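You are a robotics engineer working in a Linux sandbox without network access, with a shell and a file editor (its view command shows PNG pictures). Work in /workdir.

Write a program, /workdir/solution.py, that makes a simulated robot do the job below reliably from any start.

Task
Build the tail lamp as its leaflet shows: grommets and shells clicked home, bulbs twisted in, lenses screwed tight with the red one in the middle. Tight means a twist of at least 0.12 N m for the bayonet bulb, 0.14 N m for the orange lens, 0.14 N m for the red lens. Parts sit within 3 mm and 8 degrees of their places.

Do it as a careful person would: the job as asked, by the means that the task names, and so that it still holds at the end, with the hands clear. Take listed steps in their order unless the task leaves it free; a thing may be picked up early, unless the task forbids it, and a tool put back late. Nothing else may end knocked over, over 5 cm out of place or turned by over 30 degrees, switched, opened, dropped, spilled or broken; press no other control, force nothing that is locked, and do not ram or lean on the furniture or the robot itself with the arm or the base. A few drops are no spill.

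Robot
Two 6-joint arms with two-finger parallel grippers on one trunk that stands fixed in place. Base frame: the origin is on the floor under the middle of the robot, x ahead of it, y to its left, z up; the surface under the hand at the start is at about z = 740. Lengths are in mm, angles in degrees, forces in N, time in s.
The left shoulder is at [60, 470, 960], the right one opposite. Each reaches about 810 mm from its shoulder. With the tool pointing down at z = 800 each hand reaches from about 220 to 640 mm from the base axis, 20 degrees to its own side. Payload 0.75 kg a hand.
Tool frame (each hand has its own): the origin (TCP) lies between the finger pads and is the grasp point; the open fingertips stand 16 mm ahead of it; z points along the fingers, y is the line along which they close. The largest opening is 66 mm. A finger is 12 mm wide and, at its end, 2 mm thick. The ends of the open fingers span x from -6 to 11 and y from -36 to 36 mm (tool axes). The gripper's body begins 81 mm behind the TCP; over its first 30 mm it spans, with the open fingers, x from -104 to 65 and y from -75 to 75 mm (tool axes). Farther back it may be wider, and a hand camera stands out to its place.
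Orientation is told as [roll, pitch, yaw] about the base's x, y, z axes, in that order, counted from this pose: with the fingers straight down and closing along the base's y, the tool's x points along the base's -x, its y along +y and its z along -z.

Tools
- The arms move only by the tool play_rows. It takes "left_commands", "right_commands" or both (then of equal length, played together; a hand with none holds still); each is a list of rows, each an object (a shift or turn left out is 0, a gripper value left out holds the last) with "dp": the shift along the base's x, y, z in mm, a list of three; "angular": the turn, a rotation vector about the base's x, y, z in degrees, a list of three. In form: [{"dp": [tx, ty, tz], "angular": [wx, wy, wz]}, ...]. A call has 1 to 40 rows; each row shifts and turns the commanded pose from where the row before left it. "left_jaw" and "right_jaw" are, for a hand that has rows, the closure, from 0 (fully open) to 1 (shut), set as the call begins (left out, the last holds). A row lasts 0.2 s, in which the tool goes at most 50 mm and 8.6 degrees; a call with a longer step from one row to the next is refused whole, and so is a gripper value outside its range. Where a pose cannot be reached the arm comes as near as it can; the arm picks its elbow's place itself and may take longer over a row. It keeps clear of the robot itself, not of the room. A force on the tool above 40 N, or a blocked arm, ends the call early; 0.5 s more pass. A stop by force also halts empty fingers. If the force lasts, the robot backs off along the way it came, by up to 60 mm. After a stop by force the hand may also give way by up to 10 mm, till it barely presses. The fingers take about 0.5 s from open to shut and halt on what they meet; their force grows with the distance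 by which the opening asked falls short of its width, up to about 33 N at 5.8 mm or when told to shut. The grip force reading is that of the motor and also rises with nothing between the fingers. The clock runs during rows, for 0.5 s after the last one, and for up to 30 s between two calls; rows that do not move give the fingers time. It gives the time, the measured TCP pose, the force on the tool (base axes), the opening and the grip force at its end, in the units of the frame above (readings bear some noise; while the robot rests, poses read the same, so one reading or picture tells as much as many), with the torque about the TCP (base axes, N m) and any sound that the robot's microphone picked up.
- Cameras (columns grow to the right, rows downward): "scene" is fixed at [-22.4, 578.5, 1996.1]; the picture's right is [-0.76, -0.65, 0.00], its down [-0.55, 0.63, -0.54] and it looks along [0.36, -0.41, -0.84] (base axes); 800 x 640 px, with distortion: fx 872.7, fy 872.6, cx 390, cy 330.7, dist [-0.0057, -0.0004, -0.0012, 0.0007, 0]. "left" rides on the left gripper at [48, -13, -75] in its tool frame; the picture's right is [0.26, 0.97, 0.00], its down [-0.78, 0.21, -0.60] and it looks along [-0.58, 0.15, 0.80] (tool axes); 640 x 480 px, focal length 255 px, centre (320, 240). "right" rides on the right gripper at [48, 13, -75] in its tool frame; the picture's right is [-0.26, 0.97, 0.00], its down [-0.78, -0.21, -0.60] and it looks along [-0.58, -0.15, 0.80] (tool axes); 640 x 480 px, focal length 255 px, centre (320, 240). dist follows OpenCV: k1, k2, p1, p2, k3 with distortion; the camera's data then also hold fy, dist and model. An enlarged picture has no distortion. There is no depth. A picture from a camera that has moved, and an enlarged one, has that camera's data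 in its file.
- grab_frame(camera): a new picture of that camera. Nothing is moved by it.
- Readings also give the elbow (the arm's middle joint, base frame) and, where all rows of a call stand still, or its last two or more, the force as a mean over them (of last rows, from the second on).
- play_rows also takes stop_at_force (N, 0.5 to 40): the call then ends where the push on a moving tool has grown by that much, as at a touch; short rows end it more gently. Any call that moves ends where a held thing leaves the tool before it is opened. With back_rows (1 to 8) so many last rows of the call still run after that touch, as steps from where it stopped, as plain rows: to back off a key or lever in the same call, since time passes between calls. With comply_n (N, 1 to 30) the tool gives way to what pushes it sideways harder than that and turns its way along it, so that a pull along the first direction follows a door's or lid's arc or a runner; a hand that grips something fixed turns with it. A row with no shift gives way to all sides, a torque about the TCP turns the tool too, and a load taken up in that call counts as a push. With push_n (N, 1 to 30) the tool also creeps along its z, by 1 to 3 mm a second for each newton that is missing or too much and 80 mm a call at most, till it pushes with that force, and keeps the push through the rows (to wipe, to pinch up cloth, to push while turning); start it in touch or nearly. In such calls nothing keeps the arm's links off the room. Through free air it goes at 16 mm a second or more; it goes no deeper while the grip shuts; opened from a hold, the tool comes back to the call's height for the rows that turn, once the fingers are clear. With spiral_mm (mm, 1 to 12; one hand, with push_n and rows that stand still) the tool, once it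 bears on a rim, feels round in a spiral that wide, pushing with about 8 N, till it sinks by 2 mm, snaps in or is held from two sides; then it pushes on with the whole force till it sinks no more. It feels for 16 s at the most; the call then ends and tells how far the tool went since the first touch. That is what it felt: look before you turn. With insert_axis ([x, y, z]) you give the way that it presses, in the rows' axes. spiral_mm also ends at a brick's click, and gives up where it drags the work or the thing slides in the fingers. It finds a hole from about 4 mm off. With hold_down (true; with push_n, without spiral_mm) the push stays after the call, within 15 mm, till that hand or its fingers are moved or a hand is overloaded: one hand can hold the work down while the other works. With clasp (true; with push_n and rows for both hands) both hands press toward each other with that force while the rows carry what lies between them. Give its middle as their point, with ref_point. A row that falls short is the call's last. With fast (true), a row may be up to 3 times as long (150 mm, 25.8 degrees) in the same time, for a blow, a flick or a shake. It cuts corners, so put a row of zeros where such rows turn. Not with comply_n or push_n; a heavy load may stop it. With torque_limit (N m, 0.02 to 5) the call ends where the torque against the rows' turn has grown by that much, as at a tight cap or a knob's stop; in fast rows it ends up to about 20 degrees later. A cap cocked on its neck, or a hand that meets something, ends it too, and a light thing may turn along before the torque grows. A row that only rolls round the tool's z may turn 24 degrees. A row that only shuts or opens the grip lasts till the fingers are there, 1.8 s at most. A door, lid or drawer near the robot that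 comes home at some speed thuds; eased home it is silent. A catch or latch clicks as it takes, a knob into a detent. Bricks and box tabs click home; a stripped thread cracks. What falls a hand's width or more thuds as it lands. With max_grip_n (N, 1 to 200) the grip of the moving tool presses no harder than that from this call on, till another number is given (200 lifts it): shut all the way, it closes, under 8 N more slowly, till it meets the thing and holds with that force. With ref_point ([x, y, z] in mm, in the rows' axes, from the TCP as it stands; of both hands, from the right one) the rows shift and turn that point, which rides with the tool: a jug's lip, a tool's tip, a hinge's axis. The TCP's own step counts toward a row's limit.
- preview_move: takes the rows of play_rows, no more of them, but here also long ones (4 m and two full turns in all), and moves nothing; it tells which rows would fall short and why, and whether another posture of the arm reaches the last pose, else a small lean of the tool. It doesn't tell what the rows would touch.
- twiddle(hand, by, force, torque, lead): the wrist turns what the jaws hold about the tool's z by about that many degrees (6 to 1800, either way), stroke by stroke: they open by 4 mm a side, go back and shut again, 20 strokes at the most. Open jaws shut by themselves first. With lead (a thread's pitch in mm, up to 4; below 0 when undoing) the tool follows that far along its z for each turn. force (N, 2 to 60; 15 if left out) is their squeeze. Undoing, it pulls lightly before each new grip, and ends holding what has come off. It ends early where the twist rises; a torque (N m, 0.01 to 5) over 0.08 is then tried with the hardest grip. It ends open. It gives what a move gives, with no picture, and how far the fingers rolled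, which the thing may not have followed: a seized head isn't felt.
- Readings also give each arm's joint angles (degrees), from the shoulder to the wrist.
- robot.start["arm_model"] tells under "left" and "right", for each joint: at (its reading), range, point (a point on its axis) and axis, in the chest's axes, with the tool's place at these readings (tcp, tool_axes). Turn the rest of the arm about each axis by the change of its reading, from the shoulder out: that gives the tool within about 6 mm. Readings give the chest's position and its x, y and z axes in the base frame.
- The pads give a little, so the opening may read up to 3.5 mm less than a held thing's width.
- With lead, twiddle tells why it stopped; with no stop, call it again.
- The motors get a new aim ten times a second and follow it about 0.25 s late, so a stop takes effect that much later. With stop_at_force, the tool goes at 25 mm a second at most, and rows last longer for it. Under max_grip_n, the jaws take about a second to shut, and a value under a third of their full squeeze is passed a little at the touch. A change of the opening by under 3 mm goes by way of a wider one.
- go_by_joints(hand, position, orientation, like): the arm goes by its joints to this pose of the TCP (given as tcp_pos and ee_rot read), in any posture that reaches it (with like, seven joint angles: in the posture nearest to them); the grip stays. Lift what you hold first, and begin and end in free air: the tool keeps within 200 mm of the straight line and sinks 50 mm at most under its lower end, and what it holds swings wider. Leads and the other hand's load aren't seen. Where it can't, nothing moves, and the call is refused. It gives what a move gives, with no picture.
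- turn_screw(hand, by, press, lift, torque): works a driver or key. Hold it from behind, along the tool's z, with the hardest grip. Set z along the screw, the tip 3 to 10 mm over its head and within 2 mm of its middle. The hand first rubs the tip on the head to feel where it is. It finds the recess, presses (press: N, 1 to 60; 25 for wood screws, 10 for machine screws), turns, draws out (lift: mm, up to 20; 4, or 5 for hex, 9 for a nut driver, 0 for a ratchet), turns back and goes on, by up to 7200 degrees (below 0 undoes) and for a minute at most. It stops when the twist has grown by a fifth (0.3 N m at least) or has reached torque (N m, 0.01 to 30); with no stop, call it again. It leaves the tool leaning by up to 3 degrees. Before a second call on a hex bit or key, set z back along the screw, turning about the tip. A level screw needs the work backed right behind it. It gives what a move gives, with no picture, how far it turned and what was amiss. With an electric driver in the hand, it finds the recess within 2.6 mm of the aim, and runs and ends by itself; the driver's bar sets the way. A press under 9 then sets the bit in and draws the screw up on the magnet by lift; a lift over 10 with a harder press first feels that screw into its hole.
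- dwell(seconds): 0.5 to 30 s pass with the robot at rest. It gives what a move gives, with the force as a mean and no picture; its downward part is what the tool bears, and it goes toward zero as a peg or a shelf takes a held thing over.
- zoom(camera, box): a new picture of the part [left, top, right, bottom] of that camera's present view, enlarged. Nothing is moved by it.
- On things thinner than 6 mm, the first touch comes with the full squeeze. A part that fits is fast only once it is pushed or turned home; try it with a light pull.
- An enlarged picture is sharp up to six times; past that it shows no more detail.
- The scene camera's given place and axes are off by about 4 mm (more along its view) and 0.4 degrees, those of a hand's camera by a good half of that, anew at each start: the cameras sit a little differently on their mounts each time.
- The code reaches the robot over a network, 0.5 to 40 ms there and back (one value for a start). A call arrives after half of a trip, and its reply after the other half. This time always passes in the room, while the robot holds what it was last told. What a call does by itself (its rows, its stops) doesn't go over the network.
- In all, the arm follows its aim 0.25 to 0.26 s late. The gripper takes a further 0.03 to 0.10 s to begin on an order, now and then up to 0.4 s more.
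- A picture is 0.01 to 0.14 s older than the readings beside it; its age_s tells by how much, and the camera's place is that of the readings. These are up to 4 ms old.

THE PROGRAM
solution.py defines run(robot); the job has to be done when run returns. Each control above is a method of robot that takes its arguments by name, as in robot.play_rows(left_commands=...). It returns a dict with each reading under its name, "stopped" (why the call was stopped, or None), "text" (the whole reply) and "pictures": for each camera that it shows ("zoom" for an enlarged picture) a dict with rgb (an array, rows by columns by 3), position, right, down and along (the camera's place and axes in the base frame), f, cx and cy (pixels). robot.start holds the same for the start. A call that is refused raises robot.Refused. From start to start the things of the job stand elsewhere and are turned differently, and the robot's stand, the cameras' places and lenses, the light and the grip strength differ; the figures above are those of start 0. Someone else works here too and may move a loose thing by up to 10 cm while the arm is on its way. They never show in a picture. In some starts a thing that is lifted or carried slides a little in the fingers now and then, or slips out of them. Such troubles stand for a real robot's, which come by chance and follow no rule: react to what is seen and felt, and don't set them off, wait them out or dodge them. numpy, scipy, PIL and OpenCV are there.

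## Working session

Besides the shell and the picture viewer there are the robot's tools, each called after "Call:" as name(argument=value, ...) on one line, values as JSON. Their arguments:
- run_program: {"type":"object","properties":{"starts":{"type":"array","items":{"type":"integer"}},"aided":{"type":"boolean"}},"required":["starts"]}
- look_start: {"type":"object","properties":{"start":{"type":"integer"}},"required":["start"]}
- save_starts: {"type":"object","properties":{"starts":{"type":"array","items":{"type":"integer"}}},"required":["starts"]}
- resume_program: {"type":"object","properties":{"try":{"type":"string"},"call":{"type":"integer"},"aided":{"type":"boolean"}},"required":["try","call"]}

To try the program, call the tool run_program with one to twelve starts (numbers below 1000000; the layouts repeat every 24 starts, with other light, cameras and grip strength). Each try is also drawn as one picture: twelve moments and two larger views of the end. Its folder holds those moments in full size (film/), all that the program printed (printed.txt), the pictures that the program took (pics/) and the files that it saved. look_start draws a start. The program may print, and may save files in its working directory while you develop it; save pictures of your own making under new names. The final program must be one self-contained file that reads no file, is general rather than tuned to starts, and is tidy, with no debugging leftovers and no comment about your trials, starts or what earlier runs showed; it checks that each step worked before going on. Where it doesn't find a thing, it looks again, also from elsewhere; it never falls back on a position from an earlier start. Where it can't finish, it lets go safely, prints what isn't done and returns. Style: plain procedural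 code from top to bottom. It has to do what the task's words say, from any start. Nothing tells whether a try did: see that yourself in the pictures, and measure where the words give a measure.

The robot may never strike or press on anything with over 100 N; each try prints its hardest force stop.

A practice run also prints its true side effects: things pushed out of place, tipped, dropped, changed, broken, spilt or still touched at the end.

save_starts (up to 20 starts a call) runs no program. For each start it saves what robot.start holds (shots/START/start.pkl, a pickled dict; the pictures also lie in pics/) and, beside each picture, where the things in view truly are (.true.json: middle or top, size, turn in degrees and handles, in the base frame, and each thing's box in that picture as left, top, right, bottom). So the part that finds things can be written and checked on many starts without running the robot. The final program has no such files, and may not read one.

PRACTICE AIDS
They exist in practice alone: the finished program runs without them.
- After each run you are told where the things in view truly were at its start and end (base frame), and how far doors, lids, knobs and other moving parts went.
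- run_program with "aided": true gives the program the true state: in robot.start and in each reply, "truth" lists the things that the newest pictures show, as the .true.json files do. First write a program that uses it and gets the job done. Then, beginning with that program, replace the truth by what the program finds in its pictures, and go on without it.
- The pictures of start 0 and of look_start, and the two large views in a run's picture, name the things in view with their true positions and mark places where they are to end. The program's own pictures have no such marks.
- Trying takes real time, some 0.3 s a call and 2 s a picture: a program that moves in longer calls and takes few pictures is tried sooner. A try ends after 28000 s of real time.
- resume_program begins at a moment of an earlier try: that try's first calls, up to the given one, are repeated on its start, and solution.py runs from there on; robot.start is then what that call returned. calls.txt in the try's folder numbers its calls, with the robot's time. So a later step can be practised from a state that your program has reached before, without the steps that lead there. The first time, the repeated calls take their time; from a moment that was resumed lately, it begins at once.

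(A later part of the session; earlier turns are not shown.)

```bash
cd /workdir; cat src/b_vision.py
```

```text
# ---------------------------------------------------------------- seeing
# A model is a table of edge samples: place (3), direction (3), outward normal (3) and the sign of the
# change in brightness along that normal (0 where it may be either).

FINGER_HULLS = [[[8.4, -0.2, 15.7], [-1.1, -0.2, 15.7], [8.4, 2.2, 15.7], [-1.1, 2.2, 15.7],
                 [-28, 7, -58], [-28, 30, -58], [21, 28, -44], [21, 5, -44]],
                [[21, 5, -42], [21, 28, -42], [28, 5, -50], [28, 27, -50],
                 [20, 7, -72], [20, 30, -72], [-20, 7, -72], [-20, 30, -72]]]
SOCKETS = (82.0, 0.0, -82.0)
HOLES = (136.0, -136.0)


def camera_axes(picture):
    u, _, v = np.linalg.svd(np.array([picture["right"], picture["down"], picture["along"]]).T)
    return u @ v


def mount_pose(w, estimate, hand):
    """The camera's true place and axes in the tool frame."""
    arm, (place, axes) = estimate[ARM[hand]], w.arm[hand].mount
    return place + arm[9:12], turned(arm[12:15]) @ axes


def camera_pose(w, estimate, view):
    tcp, tool = true_pose(estimate, view.hand, view.q)
    place, axes = mount_pose(w, estimate, view.hand)
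    return tcp + tool @ place, tool @ axes


def seen_from(camera, place, axes):
    """The pose of a thing in the camera's frame."""
    return camera[1].T @ (place - camera[0]), camera[1].T @ axes


def pixels(view, points):
    return points[..., :2] / np.maximum(points[..., 2:], 1) * view.f + view.centre


def look(w, hand, box=None):
    """A picture of the hand's camera, or of a part of it, with the fingers masked."""
    if box is None:
        picture = w.robot.grab_frame(camera=hand)["pictures"][hand]
    else:
        picture = w.robot.zoom(camera=hand, box=box)["pictures"]["zoom"]
    arm = w.arm[hand]
    tool = camera_axes(picture) @ arm.mount[1].T
    view = SimpleNamespace(hand=hand, gap=arm.gap, rgb=picture["rgb"], f=picture["f"],
                           centre=np.array([picture["cx"], picture["cy"]]) - 0.5,
                           q=inverse(hand, picture["position"] - tool @ arm.mount[0], tool))
    view.image = cv2.GaussianBlur(view.rgb.astype(np.float32), (0, 0), 0.7)
    view.mask = finger_mask(w, view)
    return view


def finger_mask(w, view):
    place, axes = mount_pose(w, w.estimate, view.hand)
    mask = np.zeros(view.rgb.shape[:2], np.uint8)
    for side in (-1, 1):
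        for hull in FINGER_HULLS:
            corners = pixels(view, ((np.array(hull) + [0, view.gap / 2, 0]) * [1, side, 1] - place) @ axes)
            cv2.fillConvexPoly(mask, cv2.convexHull(corners.astype(np.int32)), 1)
    return cv2.dilate(mask, np.ones((11, 11))) > 0


def circle(centre, radius, sign, count=48):
    angle = (np.arange(count) + 0.5) * 2 * np.pi / count
    normal = np.c_[np.cos(angle), np.sin(angle), 0 * angle]
    return np.c_[centre + radius * normal, np.cross(UP, normal), normal, np.full(count, sign)]


def line(a, b, normal, sign, count):
    a, b = np.array(a, float), np.array(b, float)
    share = (np.arange(count)[:, None] + 0.5) / count
    return np.c_[a + share * (b - a), np.tile(np.r_[(b - a) / np.linalg.norm(b - a), normal, sign], (count, 1))]


def flanks(centre, radius, low, high, sign, eye, count=6):
    """The two outlines of an upright cylinder."""
    d = eye[:2] - centre[:2]
    out = []
    for side in (-1, 1):
        angle = np.arctan2(d[1], d[0]) + side * np.arccos(min(radius / np.linalg.norm(d), 1))
        normal = np.array([np.cos(angle), np.sin(angle), 0])
        out.append(line(np.r_[centre[:2], low] + radius * normal, np.r_[centre[:2], high] + radius * normal,
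                        normal, sign, count))
    return np.vstack(out)


def hidden(points, eye, tubes, boxes=()):
    """Which points lie behind upright tubes (x, y, inner and outer radius, bottom, top) or boxes."""
    ray = eye - points
    ray[abs(ray) < 1e-9] = 1e-9
    clear = 0.3 / np.linalg.norm(ray, axis=1)
    out = np.zeros(len(points), bool)
    for x, y, inner, outer, bottom, top in tubes:
        a, b = (bottom + 0.05 - points[:, 2]) / ray[:, 2], (top - 0.05 - points[:, 2]) / ray[:, 2]
        enter, leave = np.maximum(np.minimum(a, b), clear), np.minimum(np.maximum(a, b), 1)
        off = points[:, :2] - [x, y]
        nearest = np.clip(-(off * ray[:, :2]).sum(1) / (ray[:, :2] ** 2).sum(1), enter, leave)
        r0, r1, r2 = (np.linalg.norm(off + t[:, None] * ray[:, :2], axis=1) for t in (nearest, enter, leave))
        out |= (leave > enter) & (r0 < outer - 0.05) & (np.maximum(r1, r2) > inner + 0.05)
    for low, high in boxes:
        a, b = (np.array(low) + 0.05 - points) / ray, (np.array(high) - 0.05 - points) / ray
        out |= np.maximum(np.minimum(a, b).max(1), clear) < np.minimum(np.maximum(a, b).min(1), 1)
    return out


def projected(view, samples, pose):
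    """Pixels and picture normals of the samples, and which of them are in sight."""
    points = samples[:, :3] @ pose[1].T + pose[0]
    at = pixels(view, points)
    along = pixels(view, points + 0.05 * samples[:, 3:6] @ pose[1].T) - at
    normal = np.c_[along[:, 1], -along[:, 0]] / (np.linalg.norm(along, axis=1)[:, None] + 1e-12)
    outward = pixels(view, points + 0.05 * samples[:, 6:9] @ pose[1].T) - at
    normal *= np.sign((outward * normal).sum(1) + 1e-12)[:, None]
    size = np.array(view.mask.shape[::-1])
    inside = np.clip(at, 0, size - 1).astype(int)
    sight = (points[:, 2] > 5) & (at > 3).all(1) & (at < size - 4).all(1) & ~view.mask[inside[:, 1], inside[:, 0]]
    return at, normal, sight


def find_edges(view, at, normal, sign, reach):
    """The offset along each normal to the most likely edge, and its weight."""
    steps = np.arange(-reach - 1, reach + 1.01, 0.5)
    across = np.c_[-normal[:, 1], normal[:, 0]][:, None]
    spots = (at[:, None] + steps[None, :, None] * normal[:, None]).astype(np.float32)
    profile = sum(cv2.remap(view.image, (spots + k * across).astype(np.float32), None, cv2.INTER_LINEAR,
                            borderMode=cv2.BORDER_REPLICATE) for k in (-1, 0, 1)) / 3
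    change = (profile[:, 2:] - profile[:, :-2]) / (2 * np.sqrt(profile.mean((1, 2), keepdims=True) + 4))
    slope = np.where(sign[:, None] == 0, np.sqrt((change ** 2).mean(2)), change.mean(2) * sign[:, None])
    steps = steps[1:-1]
    peak = (slope[:, 1:-1] >= slope[:, 2:]) & (slope[:, 1:-1] > slope[:, :-2])
    score = peak * np.minimum(slope[:, 1:-1], 1) * np.exp(-0.85 * (steps[1:-1] / reach) ** 2)
    best, row = score.argmax(1) + 1, np.arange(len(at))
    a, b, c = slope[row, best - 1], slope[row, best], slope[row, best + 1]
    offset = steps[best] + np.clip(0.25 * (a - c) / np.minimum(a - 2 * b + c, -1e-6), -0.5, 0.5)
    return offset, (score.max(1) > 0.08) * np.clip(b / 0.6, 0, 1)


def fit(view, model, pose_of, mean, spread, reaches, start=None):
    """Fits parameters with a Gaussian prior to the edges; gives them, their spread and the share found."""
    x, prior = (mean if start is None else start).copy(), np.linalg.inv(spread)
    for reach in reaches:
        pose = pose_of(x)
        samples = model(-pose[1].T @ pose[0])
        at, normal, sight = projected(view, samples, pose)
        if sight.sum() < 12:
            return mean, spread, 0.0
        samples, at, normal = samples[sight], at[sight], normal[sight]
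        offset, weight = find_edges(view, at, normal, samples[:, 9], reach)

        def shift(v):
            place, axes = pose_of(v)
            return (pixels(view, samples[:, :3] @ axes.T + place) * normal).sum(1)

        slope, step, miss = jacobian(shift, x), np.zeros(len(x)), offset
        for scale in (reach / 2, reach / 3, reach / 4):
            trust = weight / (1 + (miss / scale) ** 2) / (reach / 2) ** 2
            information = prior + slope.T @ (slope * trust[:, None])
            step = np.linalg.solve(information, slope.T @ (trust * offset) + prior @ (mean - x))
            miss = offset - slope @ step
        x += step
    return x, np.linalg.inv(information), float(np.mean((weight > 0.2) & (abs(miss) < reach / 2)))


# ---------------------------------------------------------------- calibrating

def finger_model(w, view):
    camera = w.arm[view.hand].mount[0]
    out = []
    for side in (-1, 1):
        near, far, root, outer, ridge = (np.array([x, side * (view.gap / 2 + y), z]) for x, y, z in (
            (8.43, -0.24, 15.66), (-1.14, -0.24, 15.66), (-21.84, 5.47, -42), (8.43, 2.2, 15.66), (17.64, 22, -30)))
        out.append(line(outer + 0.04 * (ridge - outer), ridge, [0, side, 0], 1, 20))
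        if view.gap / 2 - side * camera[1] > 12:
            out.append(line(0.8 * near + 0.2 * far, 0.2 * near + 0.8 * far, UP, 1, 8))
            out.append(line(far + 0.04 * (root - far), root, [-1, 0, 0.3], 1, 20))
    return np.vstack(out)


def calibrate_camera(w, view, reaches):
    """Learns from the fingers' outlines how the camera sits on the hand."""
    bare = SimpleNamespace(**{**vars(view), "mask": np.zeros_like(view.mask)})
    samples = finger_model(w, view)
    estimate, spread, found = fit(bare, lambda eye: samples,
                                  lambda x: seen_from(mount_pose(w, x, view.hand), np.zeros(3), np.eye(3)),
                                  w.estimate, w.spread, reaches)
    if found > 0.5:
        w.estimate, w.spread = estimate, spread
        view.mask = finger_mask(w, view)
    return found


def plate_model(eye, built=()):
    """The plate's edges in its own frame, less those behind the tubes in built."""
    out, tubes, boxes = [], list(built), [([-34.9, -155, -3.3], [34.9, 155, 0])]
    for s in (-1, 1):
        z = -3.3 * (s * eye[0] > 35)
        out.append(line([s * 34.87, -155, z], [s * 34.87, 155, z], [s, 0, 0], 1, 70))
        z = -3.3 * (s * eye[1] > 155)
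        out.append(line([-35, s * 154.95, z], [35, s * 154.95, z], [0, s, 0], 1, 20))
        out.append(circle([0, s * 136, 0], 6.37, 0, 16))
        for y in (-41, 41):
            out.append(line([s * 30, y - 6, 3], [s * 30, y + 6, 3], [-s, 0, 0], -1, 8))
            out += [line([s * 31, y + k * 7, 3], [s * 46, y + k * 7, 3], [0, k, 0], -1, 8)
                    for k in (-1, 1) if k * (eye[1] - y) < 7]
            boxes.append(([s * 38.5 - 8.5, y - 6.7, -20], [s * 38.5 + 8.5, y + 6.7, 2.7]))
    for y in SOCKETS:
        centre = np.array([0, y, 0.0])
        flange = circle([0, y, 3.72], 12.5, -1, 36)
        out += [circle([0, y, 8.34], 22.06, 1), flanks(centre, 2.03, 14, 22, 0, eye),
                flange[flange[:, 6:9] @ (eye - centre) < 0.1 * np.linalg.norm(eye - centre)]]
        tubes += [(0, y, 22.06, 24.6, 0, 8.34), (0, y, -1, 12.5, 0, 3.72), (0, y, -1, 6.2, 0, 12),
                  (0, y, -1, 1.8, 0, 26)]
    samples = np.vstack(out)
    return samples[~hidden(samples[:, :3], eye, tubes, boxes)]


def gradient_field(view, blur):
    """Brightness gradients, with strong and weak edges counting about alike."""
    grey = cv2.GaussianBlur(np.sqrt(view.image.mean(2) + 4), (0, 0), blur)
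    field = np.dstack([cv2.Sobel(grey, -1, 1, 0), cv2.Sobel(grey, -1, 0, 1)]) / 8
    return field / (np.linalg.norm(field, axis=2, keepdims=True) + 0.25) * ~view.mask[..., None]


def search_plate(w, view, field, yaws, span):
    """The best estimate among plate poses on a grid round the present one."""
    camera, plate = camera_pose(w, w.estimate, view), w.estimate[PLATE]
    grid = np.stack(np.meshgrid(*[np.arange(-span, span + 1, 3.0)] * 2, [0.0]), -1).reshape(-1, 3)
    best, estimate = -np.inf, w.estimate.copy()
    for yaw in plate[3] + yaws:
        pose = seen_from(camera, plate[:3], rz(yaw))
        samples = plate_model(-pose[1].T @ pose[0])
        samples = samples[samples[:, 9] != 0][::2]
        normal = projected(view, samples, pose)[1] * samples[:, 9:]
        at = pixels(view, (grid @ camera[1])[:, None] + (samples[:, :3] @ pose[1].T + pose[0]))
        score = (cv2.remap(field, at.astype(np.float32), None, cv2.INTER_LINEAR) * normal).sum((1, 2))
        if score.max() > best:
            best, estimate[PLATE] = score.max(), np.r_[plate[:3] + grid[score.argmax()], yaw]
    return estimate


def sight_plate(w, view, built=(), reaches=(4, 3, 2, 2), start=None):
    """Improves the estimate of the arm and the plate by one picture; gives the share of edges found."""
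    size = len(w.estimate)

    def pose_of(x):
        place, axes = camera_pose(w, x, view)
        camera = place + x[size:size + 3], turned(x[size + 3:]) @ axes
        return seen_from(camera, x[PLATE][:3], rz(x[PLATE][3]))

    spread = np.diag(np.r_[np.zeros(size), [0.2] * 3, [0.12] * 3] ** 2)
    spread[:size, :size] = w.spread
    x, spread, found = fit(view, lambda eye: plate_model(eye, built), pose_of, np.r_[w.estimate, np.zeros(6)],
                           spread, reaches, None if start is None else np.r_[start, np.zeros(6)])
    if found > 0.55:
        w.estimate, w.spread = x[:size], spread[:size, :size]
    return found


def calibrate(w, hand):
    """Shows the plate to one hand's camera from several sides."""
    side = -SIDE[hand]
    point = np.array([430.0, side * 70, 930.0])
    travel(w, hand, [(point, bearing(hand, point) + side * 30, 20)], **jaw(hand, OPENING))
    view = look(w, hand)
    calibrate_camera(w, view, (12, 8, 5, 3, 2))
    span = 120 if w.spread[PLATE, PLATE][0, 0] > 900 else 36
    start = search_plate(w, view, gradient_field(view, 2.0), np.arange(-12, 13, 3.0), span)
    found = sight_plate(w, view, reaches=(10, 8, 8, 5, 5, 3, 3, 2), start=start)
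    if found <= 0.55:
        raise Trouble("the base plate was not found")
    for x, y, z, swing, tilt, gap in ((-15, 90, 75, 60, 0, 54), (-15, 110, 55, -55, 0, 60), (0, -60, 60, 0, 35, 66),
                                      (-10, 20, 50, 30, 25, 54)):
        point = on_plate(w, x, side * y, z)
        travel(w, hand, [(point, bearing(hand, point) + side * swing, tilt)], **jaw(hand, gap))
        view = look(w, hand)
        calibrate_camera(w, view, (3, 2, 2))
        sight_plate(w, view, reaches=(12, 8, 8, 5, 3, 2, 2))


def park(w, hand):
    here = tip_place(w, hand)
    point = np.array([330.0, -SIDE[hand] * 400, 930.0])
    arm = w.arm[hand]
    travel(w, hand, [(np.r_[here[:2], max(here[2], 880)], arm.heading, arm.tilt), (point, bearing(hand, point), 0)])
```

```bash
cd /workdir; cat src/x3.py src/dev.py; cat runs/019_start0/notes.txt
```

```text
# name, radius, bottom at start, grip height, entry, seat, clear
K = dict(spring=('coil spring', 8.7, 748, 9.5, 12, 3.7, 32), disc=('brown rivet', 13, 756, 3.5, 26, 17.7, 34), shell=('holder shell', 15.5, 748, 18, 24, 0, 34),
         reflector=('chrome refl', 21.5, 740, 10, 40, 27, 48), bulb=('bayonet', 9.5, 744, 25, 40, 26, 52), lens=('orange lens', 28.5, 740, 38, 8.5, 0, 76), grommet=('mounting', 12.5, 751.5, 11, 0, -8, 20))
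def least_tilt(w, hand, point):
    for tilt in range(0, 56, 2):
        q = joints_for(w, hand, point, attitude(bearing(hand, point), tilt))
        if q[1] < 66 and q[2] > (42 if tilt < 36 else 32): break
    return tilt
def heading_for(w, hand, point, tilt):
    for swing in range(0, 80, 5):
        hd = bearing(hand, point) - SIDE[hand] * swing
        if joints_for(w, hand, point, attitude(hd, tilt))[4] > 24: break
    return hd
def P(*a, **k): print(*a, file=OUT, flush=True, **k)
def state(w, hand, tip, ref):
    a = w.arm[hand]; s = [l for l in w.reply['text'].split('\n') if 'sound' in l or 'hear' in l]
    return '[%d] %s F%s gap %.1f %s' % (w.robot.n, (tip_place(w, hand, tip) - ref).round(1), a.force.round(), a.gap, s or '')
def side_view(w, point, half=45):
    p = w.robot.start['pictures']['scene']; c = camera_axes(p).T @ (point - p['position']); u = c[:2] / c[2] * p['f'] + [p['cx'], p['cy']]; k = half * p['f'] / c[2]
    w.robot.zoom(camera='scene', box=[int(u[0] - k * 1.25), int(u[1] - k), int(u[0] + k * 1.25), int(u[1] + k)])
def push(w, hand, force, tip, rows=4):
    arm = w.arm[hand]; J = jacobian(lambda q: tip_place(w, hand, tip, q), arm.q)
    d = -force * J[2] * 57.3 / 1000 / STIFFNESS; aim = inverse(hand, *arm.aim)
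    return send(w, hand, aim + np.outer(np.arange(1, rows + 1) / rows, d))
def truth(w, hand, name):
    r = w.robot.grab_frame(camera=hand); T = [t for t in r['truth'] if t['name'].startswith(name)]
    if name == 'mounting' and not T:
        B = sorted([np.array(t['centre']) for t in r['truth'] if t['name'].startswith('bayo')], key=lambda m: -m[1]); return [B[0] + (B[-1] - B[0]) * 3 / (len(B) - 1)]
    return sorted([np.array(t['centre'], float) for t in T], key=lambda m: np.linalg.norm(m - tip_place(w, hand)))
def do(w, hand, kind, y):
    name, r, z0, g, entry, seat, clear = K[kind]; arm = w.arm[hand]
    over = np.array([430., 300, 930]) if hand == 'left' else np.array([400. if kind in ('bulb', 'grommet') else 540, -230, 930])
    travel(w, hand, [(over, bearing(hand, over), 25)], **jaw(hand, min(66, 2 * r + 14)))
    xy = truth(w, hand, name)[0][:2]; gp = np.r_[xy, z0 + g]; goal = on_plate(w, 0, y, 0)
    tilt = max(least_tilt(w, hand, gp), least_tilt(w, hand, goal + UP * (seat + g))); hd = heading_for(w, hand, gp, tilt)
    travel(w, hand, [(np.r_[xy, 860], hd, tilt), (np.r_[xy, gp[2] + (45 if kind == 'lens' else 35)], hd, tilt)])
    gp[:2] = truth(w, hand, name)[0][:2]; look(w, hand, [200, 40, 440, 220])
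    ok = approach(w, hand, gp, within=.7); P(kind, 'tilt', tilt, 'at part', ok, state(w, hand, PAD, gp), arm.q)
    set_jaw(w, hand, 0, rows=4, max_grip_n=25); P(' shut', state(w, hand, PAD, gp), w.reply[hand + '_grasp_force'])
    tcp, ax = true_pose(w.estimate, hand, arm.q); tip = ax.T @ (gp - g * UP - tcp); tip[1] = 0
    side_view(w, gp)
    travel(w, hand, [(np.r_[gp[:2], 830 if kind != 'lens' else 850], hd, tilt)], tip, speed=20); look(w, hand, [220, 130, 420, 280])
    hd = heading_for(w, hand, goal + UP * (seat + g), tilt)
    travel(w, hand, [(np.r_[goal[:2], 830 if kind != 'lens' else 850], hd, tilt), (goal + UP * clear, hd, tilt)], tip)
    m = truth(w, hand, name)[0]; look(w, hand, [220, 130, 420, 280]); P(' hover', state(w, hand, tip, goal), 'truth-bottom', m - tip_place(w, hand, tip))
    ok = approach(w, hand, goal + UP * (entry + 2), tip); P(' entry', ok, state(w, hand, tip, goal))
    for k in range(16):
        e = goal - tip_place(w, hand, tip); nudge(w, hand, np.r_[.5 * e[:2], -2.5], tip); P('   ', state(w, hand, tip, goal))
        if arm.force[2] > 7: break
    if kind in ('shell', 'grommet'):
        for k in range(5):
            push(w, hand, 5, tip); P('  push', state(w, hand, tip, goal))
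            if arm.force[2] > 25 or 'click' in w.reply['text']: break
    side_view(w, goal + UP * 25)
    follow(w, hand, [arm.q] * 2); set_jaw(w, hand, min(66, 2 * r + 9), rows=3); P(' open', state(w, hand, tip, goal))
    here = tip_place(w, hand); travel(w, hand, [(here + UP * 45, hd, tilt)], speed=10)
    P(' truth', truth(w, hand, name)[0] - goal); side_view(w, goal + UP * 25)
    travel(w, hand, [(np.r_[here[:2], 890], hd, tilt)])
def job(robot):
    global OUT
    OUT = open('notes.txt', 'w'); w = new_world(robot); y = {347: 82, 373: 0}.get(int(robot.start['left_tcp_pos'][0]), -82)
    park(w, 'left'); calibrate(w, 'right'); park(w, 'right'); calibrate(w, 'left'); P(w.estimate[:16], w.estimate[16:32], w.estimate[32:], sep='\n')
    H = np.eye(36)[[32, 33, 35]]; Kg = w.spread @ H.T @ np.linalg.inv(H @ w.spread @ H.T + np.diag([.1, .1, .01])); w.estimate = w.estimate + Kg @ ([495, 25, 0] - H @ w.estimate); P(w.estimate[:16], w.estimate[16:32], w.estimate[32:], sep='\n')
    for k in ('spring', 'disc', 'shell'): do(w, 'left', k, y)
    park(w, 'left')
    for k in ('grommet', 'reflector', 'bulb', 'lens'): do(w, 'right', k, -136 if k == 'grommet' else y)
    park(w, 'right')

# ---- development harness
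import pickle, traceback
np.set_printoptions(precision=2, suppress=True, linewidth=200)
LOG = []
class Rec:
    def __init__(s, robot): s._r = robot; s.start = robot.start; s.Refused = robot.Refused; s.n = 0
    def __getattr__(s, name):
        def call(**kw):
            r = getattr(s._r, name)(**kw); s.n += 1
            LOG.append((name, kw, r))
            if r.get('stopped'): print('   [%d] stopped: %s' % (s.n, r['stopped']))
            return r
        return call
def run(robot):
    try:
        job(Rec(robot))
    except Exception:
        traceback.print_exc(file=__import__('sys').stdout)
    for _, _, r in LOG:
        for p in (r.get('pictures') or {}).values():
            p['png'] = cv2.imencode('.png', p.pop('rgb'))[1] if 'rgb' in p else None
    pickle.dump((robot.start, LOG), open('log.pkl', 'wb'))
[ 0.51  0.28 -0.13 -2.03 -1.98  1.94 -0.59 -1.25  0.56 -0.44 -0.46 -1.05  0.   -0.   -0.05 -0.1 ]
[ 0.4   0.35 -0.39 -1.14 -1.72  0.15  0.58  1.21 -0.02  1.17  0.9  -4.8  -0.15  0.12 -0.01 -0.02]
[502.79  26.15 765.99   0.08]
[ 0.62  0.26 -0.1  -2.03 -1.97  1.97 -7.33 -1.63  0.55 -0.44 -0.47 -1.04 -0.   -0.01 -0.05 -0.09]
[ 0.38  0.34 -0.37 -1.13 -1.7   0.19 -7.19  0.27 -0.07  1.17  0.91 -4.79 -0.14  0.11 -0.01 -0.02]
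[495.09  25.01 765.99   0.01]
spring tilt 14 at part True [34] [ 0.2 -0.1  0.5] F[ 0. -0.  2.] gap 31.0  [ 25.24  19.29 130.33 -25.82  23.57  64.67]
 shut [35] [1.  0.8 4.8] F[ 1. -1. -3.] gap 15.6  20.2
 hover [41] [ 0.5  1.2 31.5] F[ 0. -2.  1.] gap 15.6  truth-bottom [-0.58 -0.24  8.54]
 entry True [46] [ 0.4 -0.3 10.1] F[ 3. -2.  1.] gap 15.6 
    [47] [ 0.3 -0.3  9.7] F[-4.  4.  1.] gap 15.6 
    [48] [ 0.1 -0.2  9.4] F[-2.  2.  2.] gap 15.6 
    [49] [ 0.6 -0.7  8.1] F[ 1. -2.  2.] gap 15.6 
    [50] [0.3 0.  3.8] F[-5.  4.  1.] gap 15.6 
    [51] [0.4 0.1 2.8] F[ 1. -0.  1.] gap 15.6 
    [52] [ 0.7 -0.2  2.8] F[1. 0. 4.] gap 15.6 
    [53] [ 1.1 -0.6  2.5] F[-4.  3.  6.] gap 15.6 
    [54] [ 1.2 -0.7  2.5] F[-2.  3.  9.] gap 15.6 
 open [57] [ 1.3 -0.8  0.7] F[ 6. -5. -1.] gap 26.7 
 truth [-0.09 -0.01 11.01]
disc tilt 14 at part False [79] [ 1.4  0.9 -1.7] F[-2.  0.  2.] gap 39.6  [ 22.76  24.53 119.66  -5.88  23.64  14.73]
 shut [80] [ 1.8  0.8 -1.1] F[1. 1. 0.] gap 24.5  23.2
 hover [86] [-0.1 -1.6 33.7] F[ 0. -2.  1.] gap 24.4  truth-bottom [-1.02 -0.38  2.28]
 entry True [91] [-0.3  0.2 23.3] F[ 1. -0.  1.] gap 24.4 
    [92] [ 0.3 -0.5 23.3] F[-1. -0.  0.] gap 24.4 
    [93] [ 0.5 -0.8 22.8] F[ 2. -1.  1.] gap 24.4 
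    [94] [ 0.2  0.1 18.9] F[-4.  4.  2.] gap 24.4 
    [95] [ 0.4 -0.  18.5] F[-6.  6.  4.] gap 24.4 
    [96] [ 0.9 -0.5 18.9] F[-0.  1.  5.] gap 24.4 
    [97] [ 1.1 -0.6 18.7] F[1. 1. 8.] gap 24.4 
 open [100] [-0.5 -0.9 16.4] F[ 1. -2.  0.] gap 35.4 
 truth [-0.09 -0.01 21.01]
shell tilt 14 at part True [113] [-0.2 -0.3  0.9] F[-1.  0.  2.] gap 45.0  [ 22.84  29.85 106.44   2.5   30.65  -2.89]
 shut [114] [ 0.6 -0.4  0.8] F[ 2. -0. -0.] gap 30.1  22.6
 hover [120] [ 0.4 -1.5 32.5] F[ 1. -0.  1.] gap 30.1  truth-bottom [-1.46  0.49 18.48]
 entry True [123] [-0.1  0.4 25.5] F[ 1. -1.  1.] gap 30.1 
    [124] [ 0.2 -0.4 25.2] F[-0. -1.  0.] gap 30.1 
    [125] [ 0.6 -0.6 23.2] F[ 1. -1.  2.] gap 30.1 
    [126] [-0.5  0.4 19. ] F[-5.  5.  0.] gap 30.0 
    [127] [-0.4  0.8 16.9] F[-4.  4.  1.] gap 30.0 
    [128] [-0.5  0.5 15.3] F[-4.  5.  1.] gap 30.0 
    [129] [-0.7  0.7 12.3] F[-2.  4.  1.] gap 30.0 
    [130] [ 1.  -1.1 10.7] F[ 2. -2.  1.] gap 30.0 
    [131] [ 0.5 -0.7  7.3] F[-2.  4.  1.] gap 30.0 
    [132] [-0.5  0.2  4.8] F[-1. -1.  1.] gap 30.0 
    [133] [ 0.3 -0.2  4.1] F[1. 0. 0.] gap 30.0 
    [134] [ 0.2 -0.1  2. ] F[-5.  3.  3.] gap 30.0 
    [135] [ 1.2 -0.3  1.1] F[-2.  2.  7.] gap 30.0 ['heard: snap']
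    [136] [ 1.3 -0.3  1.1] F[-7.  8.  8.] gap 29.8 
  push [137] [ 1.3 -0.2  1.1] F[-3.  4. 14.] gap 29.8 
  push [138] [ 1.3 -0.2  1.1] F[-4.  4. 18.] gap 29.8 
  push [139] [ 0.6  0.6 -5.6] F[ 4. -3. 17.] gap 29.3 
  push [140] [ 0.6  0.6 -5.6] F[ 3. -2. 20.] gap 29.3 
  push [141] [ 0.2  0.8 -8.4] F[ 5. -3. 20.] gap 29.3 
 open [144] [ 0.2  0.4 -9. ] F[-3.  4.  4.] gap 36.8 
 truth [-0.09 -0.01 20.01]
grommet tilt 0 at part True [166] [-0.1 -0.4 -1.4] F[-1. -0.  1.] gap 39.0  [ 37.56  27.89 110.23   0.71  43.29  -1.05]
 shut [167] [1.7 1.3 0.4] F[2. 1. 0.] gap 20.5  22.7
 hover [173] [-0.1  1.7 21.4] F[0. 1. 1.] gap 20.5  truth-bottom [-132.07 -118.7   -25.42]
 entry True [183] [ 0.4 -0.3  1.4] F[3. 2. 0.] gap 20.5 
    [184] [ 0.6 -0.2  1.1] F[-1. -2.  3.] gap 20.5 
    [185] [ 0.6 -0.1  1.2] F[-3. -1.  5.] gap 20.5 
    [186] [0.8 0.1 1.1] F[-4. -3.  6.] gap 20.5 
    [187] [1.2 0.7 1.3] F[-4. -4. 10.] gap 20.5 
  push [188] [1.8 0.9 1.1] F[-0. -1. 17.] gap 20.5 
  push [189] [2.5 0.7 1. ] F[ 1. -0. 19.] gap 20.5 
  push [190] [2.6 0.6 0.9] F[-0. -0. 20.] gap 20.6 
  push [191] [ 1.5 -0.1 -1.6] F[-2. -2. 23.] gap 20.8 
  push [192] [-0.6 -0.7 -4.9] F[-4. -4. 24.] gap 20.8 
 open [195] [-2.4 -1.6 -6.8] F[ 2.  3. -1.] gap 33.6 
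 truth [-132.12 -117.01   -3.99]
reflector tilt 24 at part True [209] [-0.3  0.1  0.6] F[-2. -2.  1.] gap 56.6  [ 35.55  36.73  99.98 -22.79  24.06  41.06]
 shut [210] [1.1 1.7 3. ] F[ 0. -0. -0.] gap 40.8  23.0
 hover [216] [-2.5 -1.8 47. ] F[-4. -3.  1.] gap 40.8  truth-bottom [ 0.41 -0.19  7.97]
 entry True [219] [-0.3  0.  40.5] F[-4. -4.  0.] gap 40.8 
    [220] [-0.5 -0.7 37.7] F[-5. -7.  0.] gap 40.8 
    [221] [-0.7 -0.2 36. ] F[-1. -1.  1.] gap 41.2 
    [222] [-0.5 -0.4 33.9] F[-3. -4.  1.] gap 41.2 
    [223] [-0.4 -0.1 31.4] F[-3. -3.  1.] gap 41.2 
    [224] [-0.3 -0.1 29. ] F[-3. -4.  1.] gap 41.2 
    [225] [ 0.1  0.2 27. ] F[-4. -4.  2.] gap 41.2 
    [226] [ 0.5  0.7 26.9] F[-6. -7.  4.] gap 41.2 
    [227] [ 1.3  1.3 26.9] F[-1. -2.  5.] gap 41.2 ['heard: pop']
    [228] [ 1.   0.9 26.5] F[-0. -2.  9.] gap 40.9 ['heard: snap']
 open [231] [-2.  -1.4 22.9] F[ 1.  1. -0.] gap 51.9 
 truth [-0.09  0.99 34.01]
bulb tilt 24 at part True [247] [-0.   0.7  0.2] F[ 0. -1.  1.] gap 32.5  [ 50.67  28.83 111.04 -33.73  24.89  60.43]
 shut [248] [2.7 3.6 6.4] F[ 1.  2. -2.] gap 17.2  23.0
 hover [254] [ 0.  -1.4 55.4] F[0. 1. 2.] gap 17.2  truth-bottom [ 1.86  1.41 22.6 ]
 entry True [259] [-0.4  0.1 41.8] F[-4. -4.  1.] gap 17.2 
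    [260] [ 0.   0.6 38.1] F[-5. -6. -0.] gap 17.2 
    [261] [ 1.   1.3 38.5] F[-1.  1. -0.] gap 17.2 
    [262] [-0.5 -1.  33.8] F[-5. -5.  0.] gap 17.2 
    [263] [ 0.8  0.3 33.9] F[-2. -1.  3.] gap 17.2 
    [264] [ 0.9  1.6 33.8] F[1. 3. 8.] gap 17.2 
 open [267] [ 1.4  1.9 35.9] F[ 4.  4. -1.] gap 28.5 
 truth [ 4.91  8.99 47.01]
lens tilt 24 at part True [281] [-0.5 -0.2 -0.1] F[-3. -2.  2.] gap 66.0  [19.14 50.61 65.19  1.09 41.61 -0.87]
 shut [282] [-0.6 -0.4 -0.6] F[ 7.  2. -1.] gap 55.5  22.8
 hover [288] [-2.1 -0.4 75. ] F[2. 2. 1.] gap 55.5  truth-bottom [-0.03  0.41 31.98]
 entry True [296] [-0.4 -0.2  9.7] F[-0. -1.  1.] gap 55.5 
    [297] [-0.2  0.2  8.6] F[-2. -2.  1.] gap 55.5 
    [298] [ 0.  -0.1  5.2] F[-1. -2.  1.] gap 55.5 
    [299] [-0.1 -0.   3.4] F[-3. -2.  0.] gap 55.5 
    [300] [0.8 0.4 1.5] F[-1. -2.  2.] gap 55.5 
    [301] [1.  0.6 1.4] F[-2. -3.  5.] gap 55.5 
    [302] [1.  0.8 1.3] F[-3. -3.  7.] gap 55.5 
    [303] [1.  0.8 1.2] F[-3. -3.  7.] gap 55.5 
    [304] [1.2 1.1 1.2] F[-5. -5. 12.] gap 55.5 
 open [307] [-0.6 -1.7 -2.3] F[ 4.  5. -2.] gap 66.0 
 truth [ 0.91  0.99 34.01]
```

```bash
cd /workdir; cat runs/019_start9/notes.txt | cut -c1-150; echo; cat runs/019_start21/notes.txt | cut -c1-150 | tail -40; ls runs/019_start0 runs/019_start0/pics | head -150
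```

```text
[-0.25 -0.28  0.02  0.86 -0.91  2.39  0.54  2.15  0.37  1.97  1.09 -0.77 -0.03 -0.11 -0.36  0.12]
[-0.09 -0.22 -0.13  1.34 -1.79 -1.13 -0.54 -2.19 -1.07 -2.57 -1.46  3.2  -0.28 -0.04  0.34  0.1 ]
[500.2   26.28 766.02   0.24]
[-0.04 -0.29  0.04  0.87 -0.91  2.39 -2.95  2.38  0.38  1.97  1.09 -0.77 -0.03 -0.12 -0.36  0.12]
[-0.23 -0.23 -0.12  1.34 -1.77 -1.08 -6.84 -2.34 -1.1  -2.57 -1.45  3.21 -0.27 -0.05  0.35  0.1 ]
[495.06  25.   766.02   0.04]
spring tilt 0 at part True [38] [-0.1  0.1 -2. ] F[ 1. -0.  1.] gap 31.1  [ 27.85  33.8  101.06  -0.89  45.8   -2.62]
 shut [39] [ 0.9  0.2 -0.9] F[ 4. -1. -1.] gap 15.8  20.7
 hover [45] [ 0.3 -0.7 32.7] F[-1. -1.  1.] gap 15.8  truth-bottom [ 0.65 -0.34  9.31]
 entry True [55] [-0.2  0.1  9.8] F[-5.  5.  0.] gap 15.8 
    [56] [ 0.5 -0.4  9.8] F[0. 0. 1.] gap 15.8 
    [57] [ 1.2 -0.8  9.1] F[-2.  1.  3.] gap 15.8 
    [58] [ 1.2 -0.8  8.8] F[-1.  0.  5.] gap 15.8 
    [59] [ 0.7 -0.4  7.2] F[ 1. -2. 10.] gap 15.8 
 open [62] [-0.9  1.   2.9] F[ 3. -2. -0.] gap 26.5 
 truth [-0.01  0.   10.98]
disc tilt 0 at part True [75] [-0.  -0.  -0.1] F[-2.  2.  1.] gap 39.8  [23.09 39.71 88.21 -0.93 52.95 -2.34]
 shut [76] [ 1.2 -0.7  0.8] F[0. 0. 0.] gap 24.7  22.6
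 hover [82] [-0.2 -1.2 35.1] F[0. 0. 2.] gap 24.7  truth-bottom [ 1.17 -0.83  3.91]
 entry True [91] [-0.4  0.2 21.2] F[-3.  3.  0.] gap 24.7 
    [92] [-0.4  0.2 21.2] F[-0.  0.  1.] gap 24.7 
    [93] [ 0.3 -0.1 21.1] F[-4.  2.  2.] gap 24.7 
    [94] [ 0.4 -0.1 21. ] F[-4.  4.  6.] gap 24.7 
    [95] [ 0.6 -0.2 20.7] F[-1.  0. 11.] gap 24.7 
 open [98] [-0.1 -0.4 18.2] F[ 5. -4. -0.] gap 34.7 
 truth [-0.01  0.   20.98]
shell tilt 0 at part True [112] [-0.3  0.  -1.9] F[-2.  0.  1.] gap 44.5  [19.18 46.78 73.01 -1.06 60.78 -1.8 ]
 shut [113] [ 0.8 -1.2 -1.8] F[ 3. -2.  1.] gap 30.0  21.9
 hover [119] [-1.5 -4.  34.7] F[ 0. -2.  1.] gap 30.0  truth-bottom [ 1.46 -1.01 20.26]
 entry True [123] [ 0.1  0.3 25.6] F[ 1. -1.  1.] gap 30.0 
    [124] [ 0.8 -0.1 25.4] F[ 1. -1.  1.] gap 30.0 
    [125] [-1.5  1.7 20.8] F[-3.  3.  1.] gap 30.0 
    [126] [-1.7  1.9 16.3] F[-6.  5.  1.] gap 30.0 
    [127] [-1.2  1.6 14. ] F[-5.  4.  1.] gap 30.0 
    [128] [0.2 0.  9. ] F[ 2. -2.  1.] gap 30.0 
    [129] [0.4 0.1 8.5] F[-0. -0.  2.] gap 30.0 
    [130] [-0.1  0.1  7.2] F[-6.  4.  0.] gap 30.0 
    [131] [-0.  -0.2  5.9] F[-3.  3.  2.] gap 30.0 
    [132] [-0.1 -0.1  2.6] F[-3.  4.  1.] gap 30.0 
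    [133] [-0.1  0.   0.4] F[-3.  3.  2.] gap 30.0 
    [134] [-0.2  0.  -0.2] F[-4.  2.  4.] gap 30.0 
    [135] [ 0.  -0.1 -0.4] F[-5.  4.  7.] gap 30.0 
    [136] [-0.1  0.4 -1.8] F[-8.  6. 10.] gap 30.1 ['heard: snap']
  push [137] [ 0.6 -0.1 -3.6] F[-1.  2. 13.] gap 30.0 
  push [138] [ 0.7 -0.  -4. ] F[-3.  2. 15.] gap 30.0 
  push [139] [ 0.5  0.  -9.2] F[-2.  2. 15.] gap 30.1 
  push [140] [  0.4   0.1 -10.2] F[ 4. -3. 18.] gap 30.0 
  push [141] [  0.4   0.2 -10.2] F[ 1. -0. 22.] gap 30.0 
 open [144] [  0.3   0.  -10.2] F[ 8. -7. -1.] gap 30.9 
 truth [-0.01  0.   19.98]
grommet tilt 0 at part True [158] [-0.1 -0.5  0.7] F[-0.  0.  2.] gap 39.1  [ 22.95  31.39 103.4   -1.23  46.92   0.89]
 shut [159] [0.8 0.9 4.6] F[-0.  1. -3.] gap 20.7  22.8
 hover [165] [ 0.3 -0.  23.1] F[0. 1. 1.] gap 20.7  truth-bottom [ -53.42 -196.96  -27.1 ]
 entry True [169] [-0.2  0.4 -0. ] F[1. 1. 1.] gap 20.7 
    [170] [-0.4  0.1 -1.3] F[1. 0. 1.] gap 20.7 
    [171] [-0.2  0.1 -1.4] F[-2. -1.  5.] gap 20.7 
    [172] [ 0.1  0.4 -1.5] F[-4. -4.  8.] gap 20.7 
  push [173] [ 0.2  0.6 -1.7] F[ 1.  1. 15.] gap 20.7 
  push [174] [ 0.6  0.7 -1.7] F[-1. -1. 19.] gap 20.7 
  push [175] [ 0.8  0.9 -1.6] F[-4. -4. 19.] gap 20.7 
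  push [176] [ 0.8  0.3 -2.3] F[ 1.  1. 24.] gap 20.7 
  push [177] [ 0.3  0.  -3.7] F[-3. -2. 25.] gap 20.7 
 open [180] [-0.4 -1.  -4.6] F[ 4.  3. -0.] gap 34.5 
 truth [ -53.15 -197.     -4.02]
reflector tilt 42 at part False [202] [ 1.6 -1.4  1.9] F[ 5.  2. 25.] gap 57.2  [ 40.27  47.05  86.41 -63.67  28.52  99.13]
 shut [203] [-0.2 -2.6  4.3] F[6. 3. 0.] gap 41.7  22.3
 hover [209] [-1.9 -3.3 43.6] F[-4. -6.  1.] gap 42.0  truth-bottom [ 0.86 -0.67  8.36]
 entry True [212] [ 0.   0.1 39.6] F[-5. -5.  2.] gap 42.0 
    [213] [ 0.7  1.  39.5] F[0. 1. 2.] gap 42.0 
    [214] [ 1.1  1.5 38.5] F[2. 3. 3.] gap 42.0 
    [215] [-0.3  1.2 36.8] F[0. 2. 1.] gap 42.0 
    [216] [-0.2  1.1 36.1] F[-0.  0.  2.] gap 42.0 
    [217] [-0.8  1.2 32.7] F[2. 4. 2.] gap 42.0 
    [218] [-0.8  1.2 32.5] F[0. 0. 2.] gap 42.0 
    [219] [-1.3  0.9 30.1] F[-2. -2.  2.] gap 41.9 
    [220] [-1.1  1.  27.4] F[-2. -2.  2.] gap 41.9 
    [221] [-0.7  1.4 27.2] F[-6. -6.  6.] gap 42.0 
    [222] [-0.5  1.5 27.2] F[-2. -2.  4.] gap 41.9 
    [223] [-0.3  1.4 27.2] F[-4. -2.  6.] gap 41.9 
    [224] [ 0.3  1.9 27.2] F[-6. -8.  9.] gap 41.9 
 open [227] [-0.9 -0.5 21. ] F[ 5.  5. -1.] gap 51.6 
 truth [-0.01  0.   33.98]
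bulb tilt 42 at part True [244] [-0.4 -0.3 -0.2] F[-0. -2.  1.] gap 33.2  [  41.77   30.83  119.39 -107.26   25.14  128.92]
 shut [245] [-0.1  2.3  5.4] F[2. 2. 0.] gap 16.9  22.0
 hover [251] [ 2.5 -1.8 51.9] F[1. 1. 1.] gap 16.9  truth-bottom [ 1.48 -0.22 20.08]
 entry False [263] [-0.8 -0.2 40.3] F[3. 3. 1.] gap 16.9 
    [264] [ 1.5 -0.1 40.4] F[-5. -6. -0.] gap 16.9 
    [265] [ 0.9  1.5 39.8] F[-2. -3.  2.] gap 16.9 
    [266] [-0.9 -0.7 35.9] F[1. 1. 2.] gap 16.9 
    [267] [-0.3  1.2 35.9] F[-2. -1.  4.] gap 16.9 
    [268] [-0.4  0.8 30. ] F[-1. -2.  1.] gap 16.9 ['heard: pop']
    [269] [ 0.3 -0.6 27.3] F[-6. -6.  1.] gap 16.9 
    [270] [ 0.   0.8 27.2] F[1. 1. 1.] gap 16.9 
    [271] [-0.8 -0.1 24.2] F[-6. -5.  6.] gap 16.9 
    [272] [-0.8  0.  24.2] F[-5. -6.  8.] gap 16.9 
 open [275] [-0.1 -0.6 24. ] F[ 3.  3. -1.] gap 28.3 
 truth [-0.01  0.   43.98]
lens tilt 42 at part True [290] [-0.6  0.2 -0.7] F[-1.  0.  1.] gap 66.0  [ 22.66  56.53  61.13 -31.26  27.51  41.39]
 shut [291] [ 0.6 -0.5  0.3] F[3. 2. 0.] gap 55.0  22.7
 hover [297] [-0.8 -0.7 72.5] F[-4. -6.  0.] gap 55.0  truth-bottom [ 1.79  0.73 35.46]
 entry True [305] [-0.2 -0.   8.3] F[-6. -6.  0.] gap 55.0 
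    [306] [1.3 0.8 7.9] F[ 2.  2. -0.] gap 55.0 
    [307] [1.3 0.5 7.4] F[-0. -0.  4.] gap 55.0 
    [308] [1.6 1.1 7.1] F[-2. -4.  4.] gap 55.0 
    [309] [-1.  -0.2  4. ] F[1. 1. 3.] gap 55.0 
    [310] [-0.4  0.6  3.8] F[ -8. -12.   7.] gap 55.0 
 open [313] [ 0.5 -0.   3.1] F[ 2.  3. -0.] gap 66.0 
 truth [-0.01  0.   37.98]

    [52] [ 0.3 -0.8  2.4] F[-2.  1.  5.] gap 15.8 
    [53] [ 0.3 -0.9  2.1] F[-9. 10.  7.] gap 15.8 
    [54] [ 0.4 -1.   2. ] F[-5.  5.  9.] gap 15.8 
 open [57] [ 1.1 -1.4  1.6] F[ 3. -2. -1.] gap 26.4 
 truth [-0.09 -0.01 11.03]
disc tilt 30 at part True [71] [ 0.3 -0.1 -0.1] F[-1.  1.  2.] gap 39.5  [ 34.7   29.47 116.82 -63.2   26.31  99.25]
 shut [72] [ 0.5 -1.3  2.8] F[ 1.  0. -2.] gap 24.3  22.6
 hover [78] [-4.2 -1.4 33.9] F[-0. -1.  2.] gap 24.3  truth-bottom [ 1.09 -0.58  7.14]
 entry True [83] [ 0.3  0.1 25.7] F[-6.  6.  1.] gap 24.3 
    [84] [ 0.3  0.2 25.2] F[-3.  5.  1.] gap 24.3 
    [85] [ 0.4  0.6 20.9] F[-2.  2.  1.] gap 24.3 
    [86] [ 1.1 -0.9 21.6] F[ 0. -1.  1.] gap 24.3 
    [87] [ 0.7 -1.  19.3] F[ 1. -2.  1.] gap 24.3 
    [88] [-0.2 -0.5 18.4] F[-4.  3.  4.] gap 24.3 
    [89] [-0.1 -0.5 18.3] F[-6.  7.  5.] gap 24.3 
    [90] [-0.  -0.4 18.2] F[-4.  6.  8.] gap 24.3 
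 open [93] [-1.4 -0.7 17.6] F[ 3. -5. -2.] gap 35.0 
 truth [-0.09 -0.01 21.03]
shell tilt 30 at part False [115] [ 0.2 -0.4  0.9] F[ 0. -2. 13.] gap 44.7  [ 29.59  33.55 106.1  -53.84  25.48  74.9 ]
 shut [116] [-0.8  8.6 -1.7] F[ 1. -0. -2.] gap 30.1  22.9
 hover [122] [-3.3  0.8 30.8] F[-2.  3.  1.] gap 30.1  truth-bottom [ 1.21 -0.76 24.26]
 entry True [124] [ 0.1 -0.  25.5] F[-1.  2.  1.] gap 30.1 
    [125] [-0.2  0.1 24.1] F[-0.  1.  1.] gap 30.1 
    [126] [-0.3 -0.2 21.8] F[0. 0. 2.] gap 30.1 
    [127] [-0.2 -0.3 19.1] F[ 0. -0.  0.] gap 30.1 
    [128] [-0.8  1.  13.8] F[-4.  4.  1.] gap 30.1 
    [129] [-1.2  0.4 11.8] F[-2.  3.  1.] gap 30.1 
    [130] [-0.8  0.1  9.8] F[-1.  2.  1.] gap 30.1 
    [131] [-1.   0.1  7.5] F[-2.  2.  1.] gap 30.1 
    [132] [-0.1 -0.3  3.8] F[-2.  2.  1.] gap 30.1 
    [133] [-0.5 -0.1  1.8] F[-1.  2.  1.] gap 30.1 
    [134] [-0.5  0.3 -0.6] F[-2.  3.  1.] gap 30.1 
    [135] [-0.5  0.1 -3.1] F[-3.  3.  2.] gap 30.1 
    [136] [-0.3 -0.1 -3.3] F[-4.  5.  5.] gap 30.1 
    [137] [-0.5 -0.  -4.5] F[-11.  14.   8.] gap 30.2 ['heard: snap']
  push [138] [ 0.3 -1.2 -5.6] F[-6.  7. 10.] gap 30.1 
  push [139] [ 0.8 -1.5 -6.8] F[-5.  4. 14.] gap 30.2 
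  push [140] [ 0.8 -1.3 -8. ] F[ 0.  1. 18.] gap 30.2 
  push [141] [ 0.7 -1.2 -8. ] F[ 0.  1. 22.] gap 30.1 
  push [142] [ 0.8 -1.3 -7.9] F[-2.  2. 25.] gap 30.1 
runs/019_start0:
calls.txt
film
film.png
log.pkl
notes.txt
pics
printed.txt
solution.py

runs/019_start0/pics:
000_left.json
000_left.png
000_right.json
000_right.png
000_scene.json
000_scene.png
004_right.json
004_right.png
006_right.json
006_right.png
009_right.json
009_right.png
011_right.json
011_right.png
014_right.json
014_right.png
018_left.json
018_left.png
021_left.json
021_left.png
024_left.json
024_left.png
026_left.json
026_left.png
029_left.json
029_left.png
031_left.json
031_left.png
034_left.json
034_left.png
035_zoom.json
035_zoom.png
045_zoom.json
045_zoom.png
048_zoom.json
048_zoom.png
050_left.json
050_left.png
051_zoom.json
051_zoom.png
068_zoom.json
068_zoom.png
072_left.json
072_left.png
073_zoom.json
073_zoom.png
077_left.json
077_left.png
080_left.json
080_left.png
081_zoom.json
081_zoom.png
098_zoom.json
098_zoom.png
100_zoom.json
100_zoom.png
103_left.json
103_left.png
104_zoom.json
104_zoom.png
117_zoom.json
117_zoom.png
122_left.json
122_left.png
123_zoom.json
123_zoom.png
126_left.json
126_left.png
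129_left.json
129_left.png
130_zoom.json
130_zoom.png
136_zoom.json
136_zoom.png
139_zoom.json
139_zoom.png
141_left.json
141_left.png
142_zoom.json
142_zoom.png
167_zoom.json
167_zoom.png
171_left.json
171_left.png
172_zoom.json
172_zoom.png
177_right.json
177_right.png
179_right.json
179_right.png
180_zoom.json
180_zoom.png
195_zoom.json
195_zoom.png
198_zoom.json
198_zoom.png
200_right.json
200_right.png
201_zoom.json
201_zoom.png
223_zoom.json
223_zoom.png
227_right.json
227_right.png
228_zoom.json
228_zoom.png
231_right.json
231_right.png
234_right.json
234_right.png
235_zoom.json
235_zoom.png
242_zoom.json
242_zoom.png
244_zoom.json
244_zoom.png
247_right.json
247_right.png
248_zoom.json
248_zoom.png
261_zoom.json
261_zoom.png
266_right.json
266_right.png
267_zoom.json
267_zoom.png
270_right.json
270_right.png
272_right.json
272_right.png
273_zoom.json
273_zoom.png
283_zoom.json
283_zoom.png
285_zoom.json
285_zoom.png
287_right.json
287_right.png
288_zoom.json
```

```bash
cd /workdir; cat tmp/tile.py; ls runs/019_start0/pics/*zoom.png | xargs -n1 basename | tr '\n' ' '; echo; ls runs/019_start9/pics/*zoom.png | xargs -n1 basename | tr '\n' ' '; P=runs/019_start0/pics; python3 tmp/tile.py tmp/a.png 4 400 $(ls $P/*zoom.png | sed -n 19,42p)
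```

```text
import sys, cv2, numpy as np
out=sys.argv[1]; n=int(sys.argv[2]); w=int(sys.argv[3]); fs=sys.argv[4:]
ims=[]
for f in fs:
    im=cv2.imread(f); h=int(w*0.78)
    s=min(w/im.shape[1],h/im.shape[0])
    im=cv2.resize(im,None,fx=s,fy=s,interpolation=cv2.INTER_AREA)
    c=np.zeros((h,w,3),np.uint8); c[:im.shape[0],:im.shape[1]]=im[:h,:w]
    cv2.putText(c,f.split('/')[-1][:-4],(5,18),0,0.55,(0,255,255),1)
    ims.append(c)
while len(ims)%n: ims.append(np.zeros_like(ims[0]))
cv2.imwrite(out,np.vstack([np.hstack(ims[i:i+n]) for i in range(0,len(ims),n)]))
035_zoom.png 045_zoom.png 048_zoom.png 051_zoom.png 068_zoom.png 073_zoom.png 081_zoom.png 098_zoom.png 100_zoom.png 104_zoom.png 117_zoom.png 123_zoom.png 130_zoom.png 136_zoom.png 139_zoom.png 142_zoom.png 167_zoom.png 172_zoom.png 180_zoom.png 195_zoom.png 198_zoom.png 201_zoom.png 223_zoom.png 228_zoom.png 235_zoom.png 242_zoom.png 244_zoom.png 248_zoom.png 261_zoom.png 267_zoom.png 273_zoom.png 283_zoom.png 285_zoom.png 288_zoom.png 300_zoom.png 305_zoom.png 312_zoom.png 319_zoom.png 321_zoom.png 325_zoom.png 342_zoom.png 348_zoom.png 
034_zoom.png 049_zoom.png 051_zoom.png 055_zoom.png 072_zoom.png 078_zoom.png 085_zoom.png 092_zoom.png 095_zoom.png 098_zoom.png 114_zoom.png 120_zoom.png 127_zoom.png 135_zoom.png 137_zoom.png 140_zoom.png 166_zoom.png 171_zoom.png 180_zoom.png 186_zoom.png 188_zoom.png 192_zoom.png 206_zoom.png 211_zoom.png 218_zoom.png 234_zoom.png 236_zoom.png 240_zoom.png 257_zoom.png 262_zoom.png 269_zoom.png 279_zoom.png 281_zoom.png 285_zoom.png 308_zoom.png 313_zoom.png 319_zoom.png 328_zoom.png 330_zoom.png 333_zoom.png 348_zoom.png 353_zoom.png 
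```

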